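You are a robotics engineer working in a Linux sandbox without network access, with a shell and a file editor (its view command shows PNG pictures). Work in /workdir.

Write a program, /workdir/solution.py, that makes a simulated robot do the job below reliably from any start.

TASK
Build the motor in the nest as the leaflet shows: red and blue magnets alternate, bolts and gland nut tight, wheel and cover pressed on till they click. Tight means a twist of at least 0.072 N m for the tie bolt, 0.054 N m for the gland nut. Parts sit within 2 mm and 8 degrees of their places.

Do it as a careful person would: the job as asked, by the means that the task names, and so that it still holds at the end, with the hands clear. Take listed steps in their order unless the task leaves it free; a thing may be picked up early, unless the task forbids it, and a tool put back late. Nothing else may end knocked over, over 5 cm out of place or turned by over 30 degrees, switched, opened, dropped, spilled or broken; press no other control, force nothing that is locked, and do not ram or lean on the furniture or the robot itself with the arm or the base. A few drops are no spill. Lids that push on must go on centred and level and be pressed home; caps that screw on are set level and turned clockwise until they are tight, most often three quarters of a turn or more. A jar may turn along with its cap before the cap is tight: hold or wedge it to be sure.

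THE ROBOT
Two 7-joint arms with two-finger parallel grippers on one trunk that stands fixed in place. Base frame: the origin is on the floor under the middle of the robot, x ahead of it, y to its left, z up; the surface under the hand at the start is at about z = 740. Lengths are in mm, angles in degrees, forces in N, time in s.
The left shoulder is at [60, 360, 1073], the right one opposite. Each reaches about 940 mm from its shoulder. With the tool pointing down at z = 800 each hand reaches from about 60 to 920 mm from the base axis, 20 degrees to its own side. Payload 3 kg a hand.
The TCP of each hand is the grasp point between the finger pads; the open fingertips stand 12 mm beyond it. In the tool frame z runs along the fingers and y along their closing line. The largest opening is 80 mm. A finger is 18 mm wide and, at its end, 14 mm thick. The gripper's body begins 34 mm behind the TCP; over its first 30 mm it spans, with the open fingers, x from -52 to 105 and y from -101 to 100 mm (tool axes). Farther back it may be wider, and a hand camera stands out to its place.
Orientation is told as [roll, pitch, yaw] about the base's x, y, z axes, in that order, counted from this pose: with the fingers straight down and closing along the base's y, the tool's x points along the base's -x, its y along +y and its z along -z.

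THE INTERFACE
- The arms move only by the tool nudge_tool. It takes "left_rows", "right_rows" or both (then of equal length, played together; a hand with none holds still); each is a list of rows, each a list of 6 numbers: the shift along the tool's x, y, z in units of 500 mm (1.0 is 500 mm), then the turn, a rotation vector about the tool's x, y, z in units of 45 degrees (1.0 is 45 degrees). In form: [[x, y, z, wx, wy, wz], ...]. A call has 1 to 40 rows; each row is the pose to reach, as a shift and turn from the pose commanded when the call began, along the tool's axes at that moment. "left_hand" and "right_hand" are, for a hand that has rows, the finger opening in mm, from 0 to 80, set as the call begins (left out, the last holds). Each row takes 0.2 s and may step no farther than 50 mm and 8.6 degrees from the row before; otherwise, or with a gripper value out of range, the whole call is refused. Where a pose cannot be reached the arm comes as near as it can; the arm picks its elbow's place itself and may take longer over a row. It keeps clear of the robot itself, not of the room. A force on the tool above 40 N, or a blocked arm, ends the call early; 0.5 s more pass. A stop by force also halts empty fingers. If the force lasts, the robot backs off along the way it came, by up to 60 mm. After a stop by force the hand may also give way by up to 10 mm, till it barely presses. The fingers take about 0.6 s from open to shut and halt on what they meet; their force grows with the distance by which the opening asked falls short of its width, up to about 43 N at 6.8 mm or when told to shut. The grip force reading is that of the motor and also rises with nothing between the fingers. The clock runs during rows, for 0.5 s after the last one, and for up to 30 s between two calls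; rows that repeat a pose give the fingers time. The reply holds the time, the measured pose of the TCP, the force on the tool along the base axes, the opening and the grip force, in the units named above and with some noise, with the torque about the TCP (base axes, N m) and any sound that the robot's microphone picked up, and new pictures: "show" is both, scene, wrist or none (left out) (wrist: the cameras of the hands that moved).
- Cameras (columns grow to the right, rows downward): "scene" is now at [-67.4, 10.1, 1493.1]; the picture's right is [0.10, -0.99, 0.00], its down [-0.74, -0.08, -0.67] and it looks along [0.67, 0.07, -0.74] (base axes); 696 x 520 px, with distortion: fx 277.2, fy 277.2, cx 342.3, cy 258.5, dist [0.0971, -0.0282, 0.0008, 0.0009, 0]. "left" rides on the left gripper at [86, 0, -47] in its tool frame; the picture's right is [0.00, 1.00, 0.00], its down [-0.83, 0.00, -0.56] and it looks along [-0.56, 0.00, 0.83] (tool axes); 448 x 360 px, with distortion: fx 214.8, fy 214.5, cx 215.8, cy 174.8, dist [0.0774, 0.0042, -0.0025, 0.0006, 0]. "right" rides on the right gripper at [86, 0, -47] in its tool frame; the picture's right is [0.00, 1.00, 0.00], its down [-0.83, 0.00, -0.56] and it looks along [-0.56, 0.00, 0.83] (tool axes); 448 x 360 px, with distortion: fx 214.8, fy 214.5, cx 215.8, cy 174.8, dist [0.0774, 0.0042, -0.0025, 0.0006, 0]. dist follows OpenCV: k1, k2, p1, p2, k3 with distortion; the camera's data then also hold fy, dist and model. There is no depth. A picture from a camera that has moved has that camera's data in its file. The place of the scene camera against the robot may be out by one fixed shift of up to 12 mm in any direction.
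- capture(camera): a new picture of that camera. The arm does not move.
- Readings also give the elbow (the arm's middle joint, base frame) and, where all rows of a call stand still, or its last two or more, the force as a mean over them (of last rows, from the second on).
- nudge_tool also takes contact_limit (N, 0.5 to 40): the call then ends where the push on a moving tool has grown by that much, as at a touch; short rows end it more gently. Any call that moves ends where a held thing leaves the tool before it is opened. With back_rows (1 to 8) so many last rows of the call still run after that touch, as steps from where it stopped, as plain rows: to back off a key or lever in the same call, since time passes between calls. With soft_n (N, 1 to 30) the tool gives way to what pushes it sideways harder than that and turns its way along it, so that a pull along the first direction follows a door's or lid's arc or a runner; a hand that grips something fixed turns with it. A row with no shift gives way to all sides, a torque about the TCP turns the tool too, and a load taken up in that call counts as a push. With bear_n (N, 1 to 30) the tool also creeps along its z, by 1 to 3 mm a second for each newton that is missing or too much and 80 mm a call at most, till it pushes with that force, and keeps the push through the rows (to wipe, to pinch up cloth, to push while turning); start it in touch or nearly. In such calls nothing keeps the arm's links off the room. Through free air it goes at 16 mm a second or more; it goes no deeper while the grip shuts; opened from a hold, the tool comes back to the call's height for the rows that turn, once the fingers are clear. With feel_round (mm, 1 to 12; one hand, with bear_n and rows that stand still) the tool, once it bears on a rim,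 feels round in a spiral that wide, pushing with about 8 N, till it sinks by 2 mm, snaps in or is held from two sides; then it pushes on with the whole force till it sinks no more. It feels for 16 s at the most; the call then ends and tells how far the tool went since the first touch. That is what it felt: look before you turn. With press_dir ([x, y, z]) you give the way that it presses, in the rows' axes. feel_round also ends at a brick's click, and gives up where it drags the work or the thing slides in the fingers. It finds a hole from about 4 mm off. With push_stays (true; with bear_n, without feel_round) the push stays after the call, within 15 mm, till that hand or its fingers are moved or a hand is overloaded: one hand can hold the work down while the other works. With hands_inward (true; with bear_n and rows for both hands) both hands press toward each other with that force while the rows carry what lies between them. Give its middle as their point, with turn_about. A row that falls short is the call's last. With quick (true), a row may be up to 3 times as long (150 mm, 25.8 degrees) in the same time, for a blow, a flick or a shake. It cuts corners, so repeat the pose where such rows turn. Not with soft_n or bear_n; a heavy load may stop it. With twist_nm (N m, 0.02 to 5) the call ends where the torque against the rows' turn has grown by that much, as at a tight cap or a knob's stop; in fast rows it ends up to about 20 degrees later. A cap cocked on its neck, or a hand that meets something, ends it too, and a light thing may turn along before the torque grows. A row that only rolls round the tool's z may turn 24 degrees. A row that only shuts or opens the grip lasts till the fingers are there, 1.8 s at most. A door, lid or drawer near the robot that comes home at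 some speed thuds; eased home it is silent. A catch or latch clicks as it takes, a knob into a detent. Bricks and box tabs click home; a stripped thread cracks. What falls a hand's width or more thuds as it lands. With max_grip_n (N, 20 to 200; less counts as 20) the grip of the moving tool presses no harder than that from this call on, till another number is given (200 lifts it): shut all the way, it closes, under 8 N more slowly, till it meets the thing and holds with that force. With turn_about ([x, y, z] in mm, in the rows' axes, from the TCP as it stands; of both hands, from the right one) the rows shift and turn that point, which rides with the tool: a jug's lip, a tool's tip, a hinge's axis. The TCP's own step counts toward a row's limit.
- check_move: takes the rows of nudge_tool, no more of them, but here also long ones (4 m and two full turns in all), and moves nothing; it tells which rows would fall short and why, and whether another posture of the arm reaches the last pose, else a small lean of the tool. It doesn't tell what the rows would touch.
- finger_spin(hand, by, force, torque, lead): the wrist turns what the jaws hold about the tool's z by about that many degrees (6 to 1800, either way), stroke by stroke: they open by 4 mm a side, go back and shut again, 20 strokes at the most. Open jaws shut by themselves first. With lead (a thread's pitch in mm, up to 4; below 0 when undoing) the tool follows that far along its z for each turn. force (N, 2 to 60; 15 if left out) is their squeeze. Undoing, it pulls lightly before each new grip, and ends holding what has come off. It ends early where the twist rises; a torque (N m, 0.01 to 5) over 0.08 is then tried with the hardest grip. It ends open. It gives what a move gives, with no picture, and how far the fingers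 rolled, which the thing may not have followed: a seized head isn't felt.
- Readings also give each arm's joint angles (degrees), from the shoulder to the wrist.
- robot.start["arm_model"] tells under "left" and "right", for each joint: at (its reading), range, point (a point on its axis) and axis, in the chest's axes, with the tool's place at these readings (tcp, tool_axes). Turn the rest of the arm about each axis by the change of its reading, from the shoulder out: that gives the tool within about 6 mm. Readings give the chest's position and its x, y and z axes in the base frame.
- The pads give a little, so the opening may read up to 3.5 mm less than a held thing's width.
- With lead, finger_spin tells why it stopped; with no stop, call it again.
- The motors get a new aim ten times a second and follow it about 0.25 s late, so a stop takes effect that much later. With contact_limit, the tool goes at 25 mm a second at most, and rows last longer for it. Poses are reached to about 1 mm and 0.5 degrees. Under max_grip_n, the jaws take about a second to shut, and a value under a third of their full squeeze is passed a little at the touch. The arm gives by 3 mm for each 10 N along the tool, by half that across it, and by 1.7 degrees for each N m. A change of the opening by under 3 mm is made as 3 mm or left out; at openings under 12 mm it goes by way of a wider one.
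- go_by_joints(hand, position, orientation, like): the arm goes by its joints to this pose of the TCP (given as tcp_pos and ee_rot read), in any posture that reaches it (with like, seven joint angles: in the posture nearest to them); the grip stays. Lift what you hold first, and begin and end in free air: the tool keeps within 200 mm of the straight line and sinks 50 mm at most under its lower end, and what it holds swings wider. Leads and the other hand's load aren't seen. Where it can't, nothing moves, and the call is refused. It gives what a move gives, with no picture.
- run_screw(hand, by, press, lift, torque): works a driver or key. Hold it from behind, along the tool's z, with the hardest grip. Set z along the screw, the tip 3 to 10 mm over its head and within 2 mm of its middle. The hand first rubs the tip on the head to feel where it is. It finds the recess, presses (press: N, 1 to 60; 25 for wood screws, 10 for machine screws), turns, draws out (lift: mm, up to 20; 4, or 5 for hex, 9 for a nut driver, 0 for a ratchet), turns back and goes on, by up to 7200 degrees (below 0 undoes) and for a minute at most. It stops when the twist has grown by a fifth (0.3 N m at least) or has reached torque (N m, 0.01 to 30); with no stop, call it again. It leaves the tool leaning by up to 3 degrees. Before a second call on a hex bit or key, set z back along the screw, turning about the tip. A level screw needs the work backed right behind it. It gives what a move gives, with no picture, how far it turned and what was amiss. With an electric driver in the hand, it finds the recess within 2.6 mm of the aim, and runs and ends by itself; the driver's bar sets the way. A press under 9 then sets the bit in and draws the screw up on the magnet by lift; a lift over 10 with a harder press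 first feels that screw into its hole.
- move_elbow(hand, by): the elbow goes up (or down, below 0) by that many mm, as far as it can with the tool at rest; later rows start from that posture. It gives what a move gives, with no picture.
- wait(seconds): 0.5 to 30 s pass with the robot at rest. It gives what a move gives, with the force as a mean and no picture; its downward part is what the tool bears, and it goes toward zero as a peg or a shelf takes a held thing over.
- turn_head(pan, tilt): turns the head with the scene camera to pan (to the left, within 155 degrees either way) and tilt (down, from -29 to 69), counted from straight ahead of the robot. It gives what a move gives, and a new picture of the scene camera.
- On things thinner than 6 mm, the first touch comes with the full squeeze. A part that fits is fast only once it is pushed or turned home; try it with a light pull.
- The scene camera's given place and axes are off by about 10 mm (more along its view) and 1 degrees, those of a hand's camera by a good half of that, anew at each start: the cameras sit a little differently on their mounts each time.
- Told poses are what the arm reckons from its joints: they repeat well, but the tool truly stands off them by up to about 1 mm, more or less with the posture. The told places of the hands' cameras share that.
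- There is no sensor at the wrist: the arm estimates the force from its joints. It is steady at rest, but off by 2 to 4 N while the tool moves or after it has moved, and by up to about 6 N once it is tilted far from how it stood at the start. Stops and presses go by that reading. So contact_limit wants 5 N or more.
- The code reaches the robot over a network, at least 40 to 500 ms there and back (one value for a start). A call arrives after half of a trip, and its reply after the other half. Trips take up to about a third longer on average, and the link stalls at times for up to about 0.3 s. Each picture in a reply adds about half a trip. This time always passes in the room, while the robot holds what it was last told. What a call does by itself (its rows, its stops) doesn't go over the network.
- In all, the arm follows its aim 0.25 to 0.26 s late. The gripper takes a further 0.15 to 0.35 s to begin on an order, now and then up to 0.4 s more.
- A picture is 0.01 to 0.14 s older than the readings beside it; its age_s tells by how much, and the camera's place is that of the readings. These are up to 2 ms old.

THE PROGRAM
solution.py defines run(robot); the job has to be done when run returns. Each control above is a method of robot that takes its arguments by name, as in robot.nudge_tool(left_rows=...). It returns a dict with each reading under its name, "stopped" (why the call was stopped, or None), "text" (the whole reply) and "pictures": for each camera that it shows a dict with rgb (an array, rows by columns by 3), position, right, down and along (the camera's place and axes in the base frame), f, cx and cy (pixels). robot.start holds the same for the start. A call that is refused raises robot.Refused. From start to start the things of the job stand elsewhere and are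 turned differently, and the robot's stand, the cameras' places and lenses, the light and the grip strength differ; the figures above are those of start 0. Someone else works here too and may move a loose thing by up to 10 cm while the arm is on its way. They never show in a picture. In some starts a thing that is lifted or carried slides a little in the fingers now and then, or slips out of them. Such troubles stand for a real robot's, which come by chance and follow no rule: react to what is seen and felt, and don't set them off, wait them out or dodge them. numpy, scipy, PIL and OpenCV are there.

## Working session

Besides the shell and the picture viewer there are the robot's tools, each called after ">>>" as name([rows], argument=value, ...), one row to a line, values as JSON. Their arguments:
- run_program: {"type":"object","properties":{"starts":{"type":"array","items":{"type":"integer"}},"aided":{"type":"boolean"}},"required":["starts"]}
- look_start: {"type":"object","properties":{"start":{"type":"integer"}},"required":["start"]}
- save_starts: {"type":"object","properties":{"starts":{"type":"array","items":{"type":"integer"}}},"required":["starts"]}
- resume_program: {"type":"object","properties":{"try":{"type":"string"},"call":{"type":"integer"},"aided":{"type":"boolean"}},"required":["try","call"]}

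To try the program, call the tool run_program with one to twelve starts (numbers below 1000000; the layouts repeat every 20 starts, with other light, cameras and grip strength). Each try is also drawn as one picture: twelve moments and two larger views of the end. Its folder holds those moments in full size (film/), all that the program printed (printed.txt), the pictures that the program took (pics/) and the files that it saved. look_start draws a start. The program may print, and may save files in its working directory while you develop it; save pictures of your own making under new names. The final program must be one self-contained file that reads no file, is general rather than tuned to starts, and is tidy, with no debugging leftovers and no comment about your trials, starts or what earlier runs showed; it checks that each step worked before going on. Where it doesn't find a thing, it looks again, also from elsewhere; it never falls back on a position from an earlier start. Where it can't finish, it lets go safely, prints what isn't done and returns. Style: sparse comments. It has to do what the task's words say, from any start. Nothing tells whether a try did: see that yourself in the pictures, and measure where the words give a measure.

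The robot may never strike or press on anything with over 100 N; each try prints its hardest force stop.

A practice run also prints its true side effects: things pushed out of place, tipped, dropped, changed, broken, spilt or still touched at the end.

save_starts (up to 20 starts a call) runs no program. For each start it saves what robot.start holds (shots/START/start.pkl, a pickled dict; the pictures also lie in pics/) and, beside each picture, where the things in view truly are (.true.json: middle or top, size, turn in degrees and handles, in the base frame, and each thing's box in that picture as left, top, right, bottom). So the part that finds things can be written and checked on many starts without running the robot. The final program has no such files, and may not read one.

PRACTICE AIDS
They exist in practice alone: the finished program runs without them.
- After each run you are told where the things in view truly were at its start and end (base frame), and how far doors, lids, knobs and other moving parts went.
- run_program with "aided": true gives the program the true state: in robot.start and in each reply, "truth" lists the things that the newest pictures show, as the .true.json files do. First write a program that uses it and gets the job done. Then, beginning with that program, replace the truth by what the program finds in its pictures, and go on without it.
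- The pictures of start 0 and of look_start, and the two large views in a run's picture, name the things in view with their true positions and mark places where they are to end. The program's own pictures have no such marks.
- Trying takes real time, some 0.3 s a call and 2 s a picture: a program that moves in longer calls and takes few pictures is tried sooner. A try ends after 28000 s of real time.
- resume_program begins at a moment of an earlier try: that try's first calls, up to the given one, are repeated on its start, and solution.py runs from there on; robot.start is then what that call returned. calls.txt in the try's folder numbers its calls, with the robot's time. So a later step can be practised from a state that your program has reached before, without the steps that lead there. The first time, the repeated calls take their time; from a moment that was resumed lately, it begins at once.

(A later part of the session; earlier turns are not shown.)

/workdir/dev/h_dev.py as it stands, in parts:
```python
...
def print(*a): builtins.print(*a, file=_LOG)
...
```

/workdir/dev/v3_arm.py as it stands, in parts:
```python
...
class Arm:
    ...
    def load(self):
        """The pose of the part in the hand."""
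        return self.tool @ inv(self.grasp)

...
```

>>> run_program(starts=[200,201,202,203,204,205,206,207,208,209], aided=true)

```text
start 200: the program ran to its end; ended at 222 s after 63 calls; force stops 0; side effects: none; picture: runs/024_start200/film.png
truly, at the start (base frame, mm): front flange middle [596.0, 248.0, 747.0], turned -81.0 degrees; wound stator middle [731.0, 636.0, 766.0], turned -71.0 degrees; rear shield middle [785.0, 540.0, 752.0], turned 77.0 degrees; slotted rotor middle [476.0, 78.0, 797.0], turned -7.0 degrees; sealed bearing middle [700.0, 361.0, 761.0], turned -90.0 degrees; sealed bearing middle [700.0, 419.0, 761.0], turned -90.0 degrees; balance ring middle [700.0, 477.0, 761.0], turned -90.0 degrees; preload washer middle [700.0, 535.0, 758.0], turned -90.0 degrees; red magnet middle [570.0, 34.0, 759.0], turned -90.0 degrees; blue magnet middle [570.0, -38.0, 759.0], turned -90.0 degrees; red magnet middle [570.0, -2.0, 759.0], turned -90.0 degrees; blue magnet middle [570.0, -74.0, 759.0], turned -90.0 degrees; hall board middle [585.0, -160.0, 761.0], turned -90.0 degrees; tie bolt middle [725.0, 59.0, 779.0], turned -90.0 degrees; tie bolt middle [725.0, 23.0, 779.0], turned -90.0 degrees; tie bolt middle [725.0, -13.0, 779.0], turned -90.0 degrees
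truly, at the end (base frame, mm): front flange middle [596.0, 248.0, 747.0], turned -81.0 degrees; slotted rotor middle [476.0, 78.0, 797.0], turned -7.0 degrees; red magnet middle [570.0, 34.0, 759.0], turned -90.0 degrees; blue magnet middle [570.0, -38.0, 759.0], turned -90.0 degrees; red magnet middle [570.0, -2.0, 759.0], turned -90.0 degrees; blue magnet middle [570.0, -74.0, 759.0], turned -90.0 degrees; hall board middle [585.0, -160.0, 761.0], turned -90.0 degrees; tie bolt middle [725.0, 59.0, 779.0], turned -90.0 degrees; tie bolt middle [725.0, 23.0, 779.0], turned -90.0 degrees; tie bolt middle [725.0, -13.0, 779.0], turned -90.0 degrees; tie bolt middle [725.0, -49.0, 779.0], turned -90.0 degrees; encoder wheel middle [639.0, -244.0, 745.0], turned 12.0 degrees; encoder cover middle [484.0, -76.0, 756.0], turned 174.0 degrees; gland nut middle [645.0, -94.0, 748.0], turned 22.0 degrees; motor leaflet middle [917.0, 199.0, 873.0], turned -101.0 degrees; electric cross screwdriver middle [719.0, -158.0, 899.0], turned -90.0 degrees

start 201: the program ran to its end; ended at 241 s after 66 calls; force stops 0; side effects: none; picture: runs/024_start201/film.png
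truly, at the start (base frame, mm): front flange middle [503.0, -61.0, 747.0], turned -89.0 degrees; wound stator middle [666.0, 546.0, 766.0], turned 24.0 degrees; rear shield middle [635.0, 359.0, 752.0], turned 159.0 degrees; slotted rotor middle [659.0, 242.0, 797.0], turned -158.0 degrees; sealed bearing middle [750.0, 311.0, 761.0], turned -90.0 degrees; sealed bearing middle [750.0, 369.0, 761.0], turned -90.0 degrees; balance ring middle [750.0, 427.0, 761.0], turned -90.0 degrees; preload washer middle [750.0, 485.0, 758.0], turned -90.0 degrees; red magnet middle [620.0, -16.0, 759.0], turned -90.0 degrees; blue magnet middle [620.0, -88.0, 759.0], turned -90.0 degrees; red magnet middle [620.0, -52.0, 759.0], turned -90.0 degrees; blue magnet middle [620.0, -124.0, 759.0], turned -90.0 degrees; hall board middle [635.0, -210.0, 761.0], turned -90.0 degrees; tie bolt middle [775.0, 9.0, 779.0], turned -90.0 degrees; tie bolt middle [775.0, -27.0, 779.0], turned -90.0 degrees; tie bolt middle [775.0, -63.0, 779.0], turned -90.0 degrees
truly, at the end (base frame, mm): front flange middle [503.0, -61.0, 747.0], turned -89.0 degrees; wound stator middle [666.0, 546.0, 766.0], turned 24.0 degrees; rear shield middle [635.0, 359.0, 752.0], turned 159.0 degrees; slotted rotor middle [659.0, 242.0, 797.0], turned -158.0 degrees; sealed bearing middle [750.0, 311.0, 761.0], turned -90.0 degrees; sealed bearing middle [750.0, 369.0, 761.0], turned -90.0 degrees; balance ring middle [750.0, 427.0, 761.0], turned -90.0 degrees; red magnet middle [620.0, -16.0, 759.0], turned -90.0 degrees; blue magnet middle [620.0, -88.0, 759.0], turned -90.0 degrees; red magnet middle [620.0, -52.0, 759.0], turned -90.0 degrees; blue magnet middle [620.0, -124.0, 759.0], turned -90.0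 degrees; hall board middle [635.0, -210.0, 761.0], turned -90.0 degrees; tie bolt middle [775.0, 9.0, 779.0], turned -90.0 degrees; tie bolt middle [775.0, -27.0, 779.0], turned -90.0 degrees; encoder wheel middle [729.0, -145.0, 745.0], turned 53.0 degrees; encoder cover middle [690.0, 11.0, 756.0], turned 152.0 degrees

start 202: the program ran to its end; ended at 246 s after 60 calls; force stops 0; side effects: none; picture: runs/024_start202/film.png
truly, at the start (base frame, mm): front flange middle [860.0, -36.0, 747.0], turned 23.0 degrees; wound stator middle [614.0, 393.0, 766.0], turned 19.0 degrees; rear shield middle [443.0, 85.0, 752.0], turned -21.0 degrees; slotted rotor middle [755.0, 418.0, 797.0], turned 124.0 degrees; sealed bearing middle [800.0, 161.0, 761.0], turned -90.0 degrees; sealed bearing middle [800.0, 219.0, 761.0], turned -90.0 degrees; balance ring middle [800.0, 277.0, 761.0], turned -90.0 degrees; preload washer middle [799.0, 336.0, 758.0], turned -94.0 degrees; red magnet middle [670.0, -166.0, 759.0], turned -90.0 degrees; blue magnet middle [670.0, -238.0, 759.0], turned -90.0 degrees; red magnet middle [670.0, -202.0, 759.0], turned -90.0 degrees; blue magnet middle [670.0, -274.0, 759.0], turned -90.0 degrees; hall board middle [685.0, -360.0, 761.0], turned -90.0 degrees; tie bolt middle [825.0, -141.0, 779.0], turned -90.0 degrees; tie bolt middle [825.0, -177.0, 779.0], turned -90.0 degrees; tie bolt middle [825.0, -213.0, 779.0], turned -90.0 degrees
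truly, at the end (base frame, mm): front flange middle [860.0, -36.0, 747.0], turned 23.0 degrees; wound stator middle [614.0, 393.0, 766.0], turned 19.0 degrees; rear shield middle [443.0, 85.0, 752.0], turned -21.0 degrees; slotted rotor middle [755.0, 418.0, 797.0], turned 124.0 degrees; sealed bearing middle [800.0, 161.0, 761.0], turned -90.0 degrees; sealed bearing middle [800.0, 219.0, 761.0], turned -90.0 degrees; balance ring middle [800.0, 277.0, 761.0], turned -90.0 degrees; preload washer middle [799.0, 336.0, 758.0], turned -94.0 degrees; red magnet middle [670.0, -166.0, 759.0], turned -90.0 degrees; blue magnet middle [670.0, -238.0, 759.0], turned -90.0 degrees; red magnet middle [670.0, -202.0, 759.0], turned -90.0 degrees; blue magnet middle [670.0, -274.0, 759.0], turned -90.0 degrees; hall board middle [685.0, -360.0, 761.0], turned -90.0 degrees; tie bolt middle [825.0, -213.0, 779.0], turned -90.0 degrees; tie bolt middle [825.0, -249.0, 779.0], turned -90.0 degrees; encoder wheel middle [744.0, -477.0, 745.0], turned -51.0 degrees

start 203: the program ran to its end; ended at 228 s after 64 calls; force stops 0; side effects: none; picture: runs/024_start203/film.png
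truly, at the start (base frame, mm): front flange middle [745.0, 54.0, 747.0], turned -174.0 degrees; wound stator middle [770.0, 483.0, 766.0], turned 69.0 degrees; rear shield middle [493.0, 400.0, 752.0], turned 144.0 degrees; slotted rotor middle [565.0, 24.0, 803.0], turned -96.0 degrees; sealed bearing middle [700.0, 211.0, 761.0], turned -90.0 degrees; sealed bearing middle [700.0, 269.0, 761.0], turned -90.0 degrees; balance ring middle [700.0, 327.0, 761.0], turned -90.0 degrees; preload washer middle [701.0, 384.0, 758.0], turned -90.0 degrees; red magnet middle [570.0, -116.0, 759.0], turned -90.0 degrees; blue magnet middle [570.0, -188.0, 759.0], turned -90.0 degrees; red magnet middle [570.0, -152.0, 759.0], turned -90.0 degrees; blue magnet middle [570.0, -224.0, 759.0], turned -90.0 degrees; hall board middle [585.0, -310.0, 761.0], turned -90.0 degrees; tie bolt middle [725.0, -91.0, 779.0], turned -90.0 degrees; tie bolt middle [725.0, -127.0, 779.0], turned -90.0 degrees; tie bolt middle [725.0, -163.0, 779.0], turned -90.0 degrees
truly, at the end (base frame, mm): front flange middle [745.0, 54.0, 747.0], turned -174.0 degrees; wound stator middle [770.0, 483.0, 766.0], turned 69.0 degrees; rear shield middle [493.0, 400.0, 752.0], turned 144.0 degrees; slotted rotor middle [565.0, 24.0, 803.0], turned -96.0 degrees; sealed bearing middle [700.0, 211.0, 761.0], turned -90.0 degrees; sealed bearing middle [700.0, 269.0, 761.0], turned -90.0 degrees; balance ring middle [700.0, 327.0, 761.0], turned -90.0 degrees; preload washer middle [701.0, 384.0, 758.0], turned -90.0 degrees; red magnet middle [570.0, -116.0, 759.0], turned -90.0 degrees; blue magnet middle [570.0, -188.0, 759.0], turned -90.0 degrees; red magnet middle [570.0, -152.0, 759.0], turned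 -90.0 degrees; blue magnet middle [570.0, -224.0, 759.0], turned -90.0 degrees; hall board middle [585.0, -310.0, 761.0], turned -90.0 degrees; tie bolt middle [725.0, -91.0, 779.0], turned -90.0 degrees; tie bolt middle [725.0, -127.0, 779.0], turned -90.0 degrees; tie bolt middle [725.0, -163.0, 779.0], turned -90.0 degrees
truly, parts that move: way bar (green end pushed in: it drives in; red: o slides from -5 (shut) to 5 (open) mm: 5 at the start, 5 to 5 on the way, 5 at the end

start 204: the program ran to its end; ended at 222 s after 62 calls; force stops 0; side effects: none; picture: runs/024_start204/film.png
truly, at the start (base frame, mm): front flange middle [514.0, 90.0, 747.0], turned -45.0 degrees; wound stator middle [621.0, -22.0, 766.0], turned -8.0 degrees; rear shield middle [905.0, 293.0, 752.0], turned 80.0 degrees; slotted rotor middle [582.0, 313.0, 797.0], turned -66.0 degrees; sealed bearing middle [800.0, 161.0, 761.0], turned -90.0 degrees; sealed bearing middle [800.0, 219.0, 761.0], turned -90.0 degrees; balance ring middle [800.0, 277.0, 761.0], turned -90.0 degrees; preload washer middle [800.0, 335.0, 758.0], turned -90.0 degrees; red magnet middle [670.0, -166.0, 759.0], turned -90.0 degrees; blue magnet middle [670.0, -238.0, 759.0], turned -90.0 degrees; red magnet middle [670.0, -202.0, 759.0], turned -90.0 degrees; blue magnet middle [670.0, -274.0, 759.0], turned -90.0 degrees; hall board middle [685.0, -360.0, 761.0], turned -90.0 degrees; tie bolt middle [825.0, -141.0, 779.0], turned -90.0 degrees; tie bolt middle [825.0, -177.0, 779.0], turned -90.0 degrees; tie bolt middle [825.0, -213.0, 779.0], turned -90.0 degrees
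truly, at the end (base frame, mm): front flange middle [514.0, 90.0, 747.0], turned -45.0 degrees; wound stator middle [621.0, -22.0, 766.0], turned -8.0 degrees; rear shield middle [905.0, 293.0, 752.0], turned 80.0 degrees; slotted rotor middle [582.0, 313.0, 797.0], turned -66.0 degrees; sealed bearing middle [800.0, 161.0, 761.0], turned -90.0 degrees; sealed bearing middle [800.0, 219.0, 761.0], turned -90.0 degrees; balance ring middle [800.0, 277.0, 761.0], turned -90.0 degrees; red magnet middle [670.0, -166.0, 759.0], turned -90.0 degrees; blue magnet middle [670.0, -238.0, 759.0], turned -90.0 degrees; red magnet middle [670.0, -202.0, 759.0], turned -90.0 degrees; blue magnet middle [670.0, -274.0, 759.0], turned -90.0 degrees; hall board middle [685.0, -360.0, 761.0], turned -90.0 degrees; tie bolt middle [825.0, -141.0, 779.0], turned -90.0 degrees; tie bolt middle [825.0, -177.0, 779.0], turned -90.0 degrees; tie bolt middle [825.0, -213.0, 779.0], turned -90.0 degrees; tie bolt middle [825.0, -249.0, 779.0], turned -90.0 degrees

start 205: the program ran to its end; ended at 251 s after 68 calls; force stops 0; side effects: none; picture: runs/024_start205/film.png
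truly, at the start (base frame, mm): front flange middle [793.0, 25.0, 747.0], turned -1.0 degrees; wound stator middle [638.0, 310.0, 766.0], turned 174.0 degrees; rear shield middle [871.0, 302.0, 752.0], turned 138.0 degrees; slotted rotor middle [692.0, 395.0, 797.0], turned -175.0 degrees; sealed bearing middle [750.0, 211.0, 761.0], turned -90.0 degrees; sealed bearing middle [750.0, 269.0, 761.0], turned -90.0 degrees; balance ring middle [750.0, 327.0, 761.0], turned -90.0 degrees; preload washer middle [750.0, 385.0, 758.0], turned -90.0 degrees; red magnet middle [620.0, -116.0, 759.0], turned -90.0 degrees; blue magnet middle [620.0, -188.0, 759.0], turned -90.0 degrees; red magnet middle [620.0, -152.0, 759.0], turned -90.0 degrees; blue magnet middle [620.0, -224.0, 759.0], turned -90.0 degrees; hall board middle [635.0, -310.0, 761.0], turned -90.0 degrees; tie bolt middle [775.0, -91.0, 779.0], turned -90.0 degrees; tie bolt middle [775.0, -127.0, 779.0], turned -90.0 degrees; tie bolt middle [775.0, -163.0, 779.0], turned -90.0 degrees
truly, at the end (base frame, mm): front flange middle [793.0, 25.0, 747.0], turned -1.0 degrees; wound stator middle [638.0, 310.0, 766.0], turned 174.0 degrees; rear shield middle [871.0, 302.0, 752.0], turned 138.0 degrees; slotted rotor middle [692.0, 395.0, 797.0], turned -175.0 degrees; sealed bearing middle [750.0, 211.0, 761.0], turned -90.0 degrees; sealed bearing middle [750.0, 269.0, 761.0], turned -90.0 degrees; balance ring middle [750.0, 327.0, 761.0], turned -90.0 degrees; preload washer middle [750.0, 385.0, 758.0], turned -90.0 degrees; red magnet middle [620.0, -116.0, 759.0], turned -90.0 degrees; blue magnet middle [620.0, -188.0, 759.0], turned -90.0 degrees; red magnet middle [620.0, -152.0, 759.0],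 turned -90.0 degrees; blue magnet middle [620.0, -224.0, 759.0], turned -90.0 degrees; hall board middle [635.0, -310.0, 761.0], turned -90.0 degrees; tie bolt middle [775.0, -163.0, 779.0], turned -90.0 degrees; tie bolt middle [775.0, -199.0, 779.0], turned -90.0 degrees; encoder wheel middle [713.0, -464.0, 745.0], turned 110.0 degrees
truly, parts that move: way bar (green end pushed in: it drives in; red: o slides from -5 (shut) to 5 (open) mm: 5 at the start, 5 to 5 on the way, 5 at the end; electric cross screwdriver shaft turns from 0 (shut) to 360 (open) degrees: 0 at the start, 0 to 0 on the way, 0 at the end

start 206: the program ran to its end; ended at 224 s after 68 calls; force stops 0; side effects: none; picture: runs/024_start206/film.png
truly, at the start (base frame, mm): front flange middle [732.0, 419.0, 747.0], turned -8.0 degrees; wound stator middle [521.0, 296.0, 766.0], turned 133.0 degrees; rear shield middle [365.0, 402.0, 752.0], turned -51.0 degrees; slotted rotor middle [814.0, 367.0, 797.0], turned -44.0 degrees; sealed bearing middle [650.0, 261.0, 761.0], turned -90.0 degrees; sealed bearing middle [650.0, 319.0, 761.0], turned -90.0 degrees; balance ring middle [650.0, 377.0, 761.0], turned -90.0 degrees; preload washer middle [650.0, 436.0, 758.0], turned -77.0 degrees; red magnet middle [520.0, -66.0, 759.0], turned -90.0 degrees; blue magnet middle [520.0, -138.0, 759.0], turned -90.0 degrees; red magnet middle [520.0, -102.0, 759.0], turned -90.0 degrees; blue magnet middle [520.0, -174.0, 759.0], turned -90.0 degrees; hall board middle [535.0, -260.0, 761.0], turned -90.0 degrees; tie bolt middle [675.0, -41.0, 779.0], turned -90.0 degrees; tie bolt middle [675.0, -77.0, 779.0], turned -90.0 degrees; tie bolt middle [675.0, -113.0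, 779.0], turned -90.0 degrees
truly, at the end (base frame, mm): front flange middle [732.0, 419.0, 747.0], turned -8.0 degrees; wound stator middle [521.0, 296.0, 766.0], turned 133.0 degrees; rear shield middle [365.0, 402.0, 752.0], turned -51.0 degrees; slotted rotor middle [814.0, 367.0, 797.0], turned -44.0 degrees; sealed bearing middle [650.0, 261.0, 761.0], turned -90.0 degrees; sealed bearing middle [650.0, 319.0, 761.0], turned -90.0 degrees; balance ring middle [650.0, 377.0, 761.0], turned -90.0 degrees; preload washer middle [650.0, 436.0, 758.0], turned -77.0 degrees; red magnet middle [520.0, -66.0, 759.0], turned -90.0 degrees; blue magnet middle [520.0, -138.0, 759.0], turned -90.0 degrees; red magnet middle [520.0, -102.0, 759.0], turned -90.0 degrees; blue magnet middle [520.0, -174.0, 759.0], turned -90.0 degrees; hall board middle [535.0, -260.0, 761.0], turned -90.0 degrees; tie bolt middle [675.0, -41.0, 779.0], turned -90.0 degrees; tie bolt middle [675.0, -77.0, 779.0], turned -90.0 degrees; encoder wheel middle [616.0, -260.0, 745.0], turned -139.0 degrees

start 207: the program ran to its end; ended at 227 s after 68 calls; force stops 0; side effects: none; picture: runs/024_start207/film.png
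truly, at the start (base frame, mm): front flange middle [728.0, 173.0, 747.0], turned -111.0 degrees; wound stator middle [447.0, -13.0, 766.0], turned -12.0 degrees; rear shield middle [718.0, 383.0, 752.0], turned 88.0 degrees; slotted rotor middle [682.0, 14.0, 797.0], turned 161.0 degrees; sealed bearing middle [650.0, 211.0, 761.0], turned -90.0 degrees; sealed bearing middle [650.0, 269.0, 761.0], turned -90.0 degrees; balance ring middle [650.0, 327.0, 761.0], turned -90.0 degrees; preload washer middle [650.0, 385.0, 758.0], turned -90.0 degrees; red magnet middle [520.0, -116.0, 759.0], turned -90.0 degrees; blue magnet middle [520.0, -188.0, 759.0], turned -90.0 degrees; red magnet middle [520.0, -152.0, 759.0], turned -90.0 degrees; blue magnet middle [520.0, -224.0, 759.0], turned -90.0 degrees; hall board middle [535.0, -310.0, 761.0], turned -90.0 degrees; tie bolt middle [675.0, -91.0, 779.0], turned -90.0 degrees; tie bolt middle [675.0, -127.0, 779.0], turned -90.0 degrees; tie bolt middle [675.0, -163.0, 779.0], turned -90.0 degrees
truly, at the end (base frame, mm): front flange middle [728.0, 173.0, 747.0], turned -111.0 degrees; wound stator middle [447.0, -13.0, 766.0], turned -12.0 degrees; rear shield middle [718.0, 383.0, 752.0], turned 88.0 degrees; slotted rotor middle [682.0, 14.0, 797.0], turned 161.0 degrees; sealed bearing middle [650.0, 211.0, 761.0], turned -90.0 degrees; sealed bearing middle [650.0, 269.0, 761.0], turned -90.0 degrees; balance ring middle [650.0, 327.0, 761.0], turned -90.0 degrees; preload washer middle [650.0, 385.0, 758.0], turned -90.0 degrees; red magnet middle [520.0, -116.0, 759.0], turned -90.0 degrees; blue magnet middle [520.0, -188.0, 759.0], turned -90.0 degrees; red magnet middle [520.0, -152.0, 759.0],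 turned -90.0 degrees; blue magnet middle [520.0, -224.0, 759.0], turned -90.0 degrees; hall board middle [535.0, -310.0, 761.0], turned -90.0 degrees; tie bolt middle [675.0, -91.0, 779.0], turned -90.0 degrees; tie bolt middle [675.0, -127.0, 779.0], turned -90.0 degrees; tie bolt middle [675.0, -163.0, 779.0], turned -90.0 degrees
truly, parts that move: way bar (green end pushed in: it drives in; red: o slides from -5 (shut) to 5 (open) mm: 5 at the start, 5 to 5 on the way, 5 at the end

start 208: the program ran to its end; ended at 215 s after 63 calls; force stops 0; side effects: none; picture: runs/024_start208/film.png
truly, at the start (base frame, mm): front flange middle [571.0, 22.0, 747.0], turned 102.0 degrees; wound stator middle [483.0, 374.0, 766.0], turned 86.0 degrees; rear shield middle [633.0, 241.0, 752.0], turned -130.0 degrees; slotted rotor middle [847.0, 305.0, 797.0], turned -102.0 degrees; sealed bearing middle [750.0, 261.0, 761.0], turned -90.0 degrees; sealed bearing middle [750.0, 319.0, 761.0], turned -90.0 degrees; balance ring middle [750.0, 377.0, 761.0], turned -90.0 degrees; preload washer middle [750.0, 435.0, 758.0], turned -90.0 degrees; red magnet middle [620.0, -66.0, 759.0], turned -90.0 degrees; blue magnet middle [620.0, -138.0, 759.0], turned -90.0 degrees; red magnet middle [620.0, -102.0, 759.0], turned -90.0 degrees; blue magnet middle [620.0, -174.0, 759.0], turned -90.0 degrees; hall board middle [635.0, -260.0, 761.0], turned -90.0 degrees; tie bolt middle [775.0, -41.0, 779.0], turned -90.0 degrees; tie bolt middle [775.0, -77.0, 779.0], turned -90.0 degrees; tie bolt middle [775.0, -113.0, 779.0], turned -90.0 degrees
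truly, at the end (base frame, mm): front flange middle [571.0, 22.0, 747.0], turned 102.0 degrees; wound stator middle [483.0, 374.0, 766.0], turned 86.0 degrees; rear shield middle [633.0, 241.0, 752.0], turned -130.0 degrees; slotted rotor middle [847.0, 305.0, 797.0], turned -102.0 degrees; sealed bearing middle [750.0, 261.0, 761.0], turned -90.0 degrees; sealed bearing middle [750.0, 319.0, 761.0], turned -90.0 degrees; balance ring middle [750.0, 377.0, 761.0], turned -90.0 degrees; preload washer middle [750.0, 435.0, 758.0], turned -90.0 degrees; red magnet middle [620.0, -66.0, 759.0], turned -90.0 degrees; blue magnet middle [620.0, -138.0, 759.0], turned -90.0 degrees; red magnet middle [620.0, -102.0, 759.0], turned -90.0 degrees; blue magnet middle [620.0, -174.0, 759.0], turned -90.0 degrees; hall board middle [635.0, -260.0, 761.0], turned -90.0 degrees; tie bolt middle [775.0, -41.0, 779.0], turned -90.0 degrees; tie bolt middle [775.0, -77.0, 779.0], turned -90.0 degrees; tie bolt middle [775.0, -113.0, 779.0], turned -90.0 degrees

start 209: the program ran to its end; ended at 213 s after 62 calls; force stops 0; side effects: none; picture: runs/024_start209/film.png
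truly, at the start (base frame, mm): front flange middle [432.0, 396.0, 747.0], turned 0.0 degrees; wound stator middle [493.0, 283.0, 766.0], turned 150.0 degrees; rear shield middle [595.0, 463.0, 752.0], turned -99.0 degrees; slotted rotor middle [455.0, 85.0, 797.0], turned -26.0 degrees; sealed bearing middle [700.0, 311.0, 761.0], turned -90.0 degrees; sealed bearing middle [700.0, 368.0, 761.0], turned -88.0 degrees; balance ring middle [700.0, 427.0, 761.0], turned -90.0 degrees; preload washer middle [700.0, 485.0, 758.0], turned -90.0 degrees; red magnet middle [570.0, -16.0, 759.0], turned -90.0 degrees; blue magnet middle [570.0, -88.0, 759.0], turned -90.0 degrees; red magnet middle [570.0, -52.0, 759.0], turned -90.0 degrees; blue magnet middle [570.0, -124.0, 759.0], turned -90.0 degrees; hall board middle [585.0, -210.0, 761.0], turned -90.0 degrees; tie bolt middle [725.0, 9.0, 779.0], turned -90.0 degrees; tie bolt middle [725.0, -27.0, 779.0], turned -90.0 degrees; tie bolt middle [725.0, -63.0, 779.0], turned -90.0 degrees
truly, at the end (base frame, mm): front flange middle [432.0, 396.0, 747.0], turned 0.0 degrees; wound stator middle [493.0, 283.0, 766.0], turned 150.0 degrees; rear shield middle [595.0, 463.0, 752.0], turned -99.0 degrees; slotted rotor middle [455.0, 85.0, 797.0], turned -26.0 degrees; sealed bearing middle [700.0, 311.0, 761.0], turned -90.0 degrees; sealed bearing middle [700.0, 368.0, 761.0], turned -88.0 degrees; balance ring middle [700.0, 427.0, 761.0], turned -90.0 degrees; preload washer middle [700.0, 485.0, 758.0], turned -90.0 degrees; red magnet middle [570.0, -16.0, 759.0], turned -90.0 degrees; blue magnet middle [570.0, -88.0, 759.0], turned -90.0 degrees; red magnet middle [570.0, -52.0, 759.0], turned -90.0 degrees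; blue magnet middle [570.0, -124.0, 759.0], turned -90.0 degrees; hall board middle [585.0, -210.0, 761.0], turned -90.0 degrees; tie bolt middle [725.0, 9.0, 779.0], turned -90.0 degrees; tie bolt middle [725.0, -27.0, 779.0], turned -90.0 degrees; tie bolt middle [725.0, -63.0, 779.0], turned -90.0 degrees
```

```bash
cd /workdir/dev; for s in 200 203; do grep -v "^   \[" ../runs/024_start$s/log.txt | cut -c1-150 | head -20; done; grep -h "^   \[" ../runs/024_*/log.txt | grep -v move_elbow | cut -c1-200 | head -8; python3 - <<'E'
import pickle,numpy as np
N=pickle.load(open('nests.pkl','rb'))
for s in range(10):
    T=pickle.load(open(f'../runs/024_start{200+s}/truth.pkl','rb'))
    print(s,N[s][:2],{k.split()[-1]:(np.array(v['centre'][:2])-N[s][:2]).round().astype(int).tolist() for k,v in T.items() if k.split()[-1] in ('wheel','cover','nut')}, [l for l in open(f'../runs/024_start{200+s}/log.txt') if l.startswith('nest')][1].strip())
E
```

```text
nest (590.0,160.0,740.0 y0.0 t0.0)
calibrated left [ 1.27 -3.93 -9.65  0.49  0.45 -0.27 -4.72  6.18  0.04 -0.3 ] 0.84 bias [-0.13 -0.25 -0.03]
nest (619.3,150.2,740.0 y-0.3 t0.0)
calibrated right [ 0.87  1.28  1.86  0.1  -0.05 -0.35 -0.   -1.01 -0.13  0.15] 0.89 bias [ 0.28 -0.68  1.15]
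nest (619.3,150.2,740.0 y-0.3 t0.0)
## state 44 t=143 overview
lump 1341 [733. 637. 768.] [72. 76. 69.]
lump 1032 [781. 538. 756.] [84. 68. 53.]
lump 802 [594. 245. 755.] [68. 80. 53.]
lump 534 [484. -76. 754.] [48. 52. 37.]
lump 518 [886. 412. 765.] [148.  32.  69.]
lump 364 [790.  51. 759.] [ 40. 116.  69.]
lump 111 [ 638. -241.  749.] [24. 24. 23.]
lump 103 [645. -93. 750.] [20. 24. 23.]
lump 90 [476.  78. 805.] [32. 32. 32.]
lump 20 [993. 400. 754.] [40. 12. 23.]
lump 13 [979. 410. 792.] [20. 16. 16.]
lump 11 [950. 423. 812.] [12. 12.  0.]
close [483.52 -75.58 755.  ] 46 47
close [ 637.66 -240.92  755.  ] 48 49
nest (595.0,10.0,740.0 y3.0 t0.0)
calibrated left [-3.2   0.67 -9.21  0.18  0.04  0.36 -1.3  -2.54  0.04 -3.02] 0.81 bias [0.25 0.04 0.16]
nest (619.8,-0.6,740.0 y-0.0 t0.0)
calibrated right [  2.61   0.59 -11.16   0.07   0.72   0.01  -0.69   1.38  -0.27   0.36] 0.82 bias [-1.1   1.19  0.9 ]
nest (619.8,-0.6,740.0 y-0.0 t0.0)
## state 46 t=148 overview
lump 1508 [769. 484. 766.] [92. 80. 69.]
lump 827 [742.  53. 752.] [72. 64. 37.]
lump 772 [492. 397. 751.] [72. 80. 37.]
lump 593 [ 603. -430.  755.] [52. 52. 37.]
lump 105 [ 534. -333.  749.] [28. 28. 13.]
lump 105 [ 763. -216.  752.] [36. 24. 53.]
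lump 48 [567.  23. 808.] [28. 24. 32.]
lump 3 [573. -21. 763.] [ 4.  8. 10.]
lump 2 [564. -43. 780.] [0. 4. 0.]
lump 2 [574.  51. 796.] [4. 0. 0.]
lump 1 [564. -29. 780.] [0. 0. 0.]
close [ 602.96 -429.5   755.  ] 47 48
close [ 534.35 -333.02  755.  ] 49 50
close [ 763.08 -216.19  755.  ] 51 52
0 [620. 150.] {'wheel': [19, -394], 'cover': [-136, -226], 'nut': [25, -244]} nest (619.3,150.2,740.0 y-0.3 t0.0)
1 [670. 100.] {'wheel': [59, -245], 'cover': [20, -89], 'nut': [207, -192]} nest (669.6,100.9,740.0 y-0.1 t0.0)
2 [720. -50.] {'wheel': [24, -427], 'cover': [-195, -171], 'nut': [-1, -87]} nest (719.9,-50.3,740.0 y-0.0 t0.0)
3 [620.   0.] {'wheel': [-87, -333], 'cover': [-19, -430], 'nut': [144, -216]} nest (619.8,-0.6,740.0 y-0.0 t0.0)
4 [720. -50.] {'wheel': [-143, -166], 'cover': [-60, 136], 'nut': [-178, -249]} nest (720.3,-50.1,740.0 y-0.1 t0.0)
5 [670.   0.] {'wheel': [43, -464], 'cover': [-105, -422], 'nut': [25, -117]} nest (669.7,-0.5,740.0 y0.1 t0.0)
6 [570.  50.] {'wheel': [46, -310], 'cover': [-96, 49], 'nut': [37, -85]} nest (569.7,50.4,740.0 y-0.4 t0.0)
7 [570.   0.] {'wheel': [26, -277], 'cover': [26, -172], 'nut': [-114, -273]} nest (569.7,-0.4,740.0 y0.1 t0.0)
8 [670.  50.] {'wheel': [-160, -218], 'cover': [-168, 67], 'nut': [-23, 83]} nest (669.5,49.6,740.0 y-0.0 t0.0)
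9 [620. 100.] {'wheel': [-106, -88], 'cover': [193, -308], 'nut': [-87, 60]} nest (620.6,99.5,740.0 y-0.1 t0.0)
```

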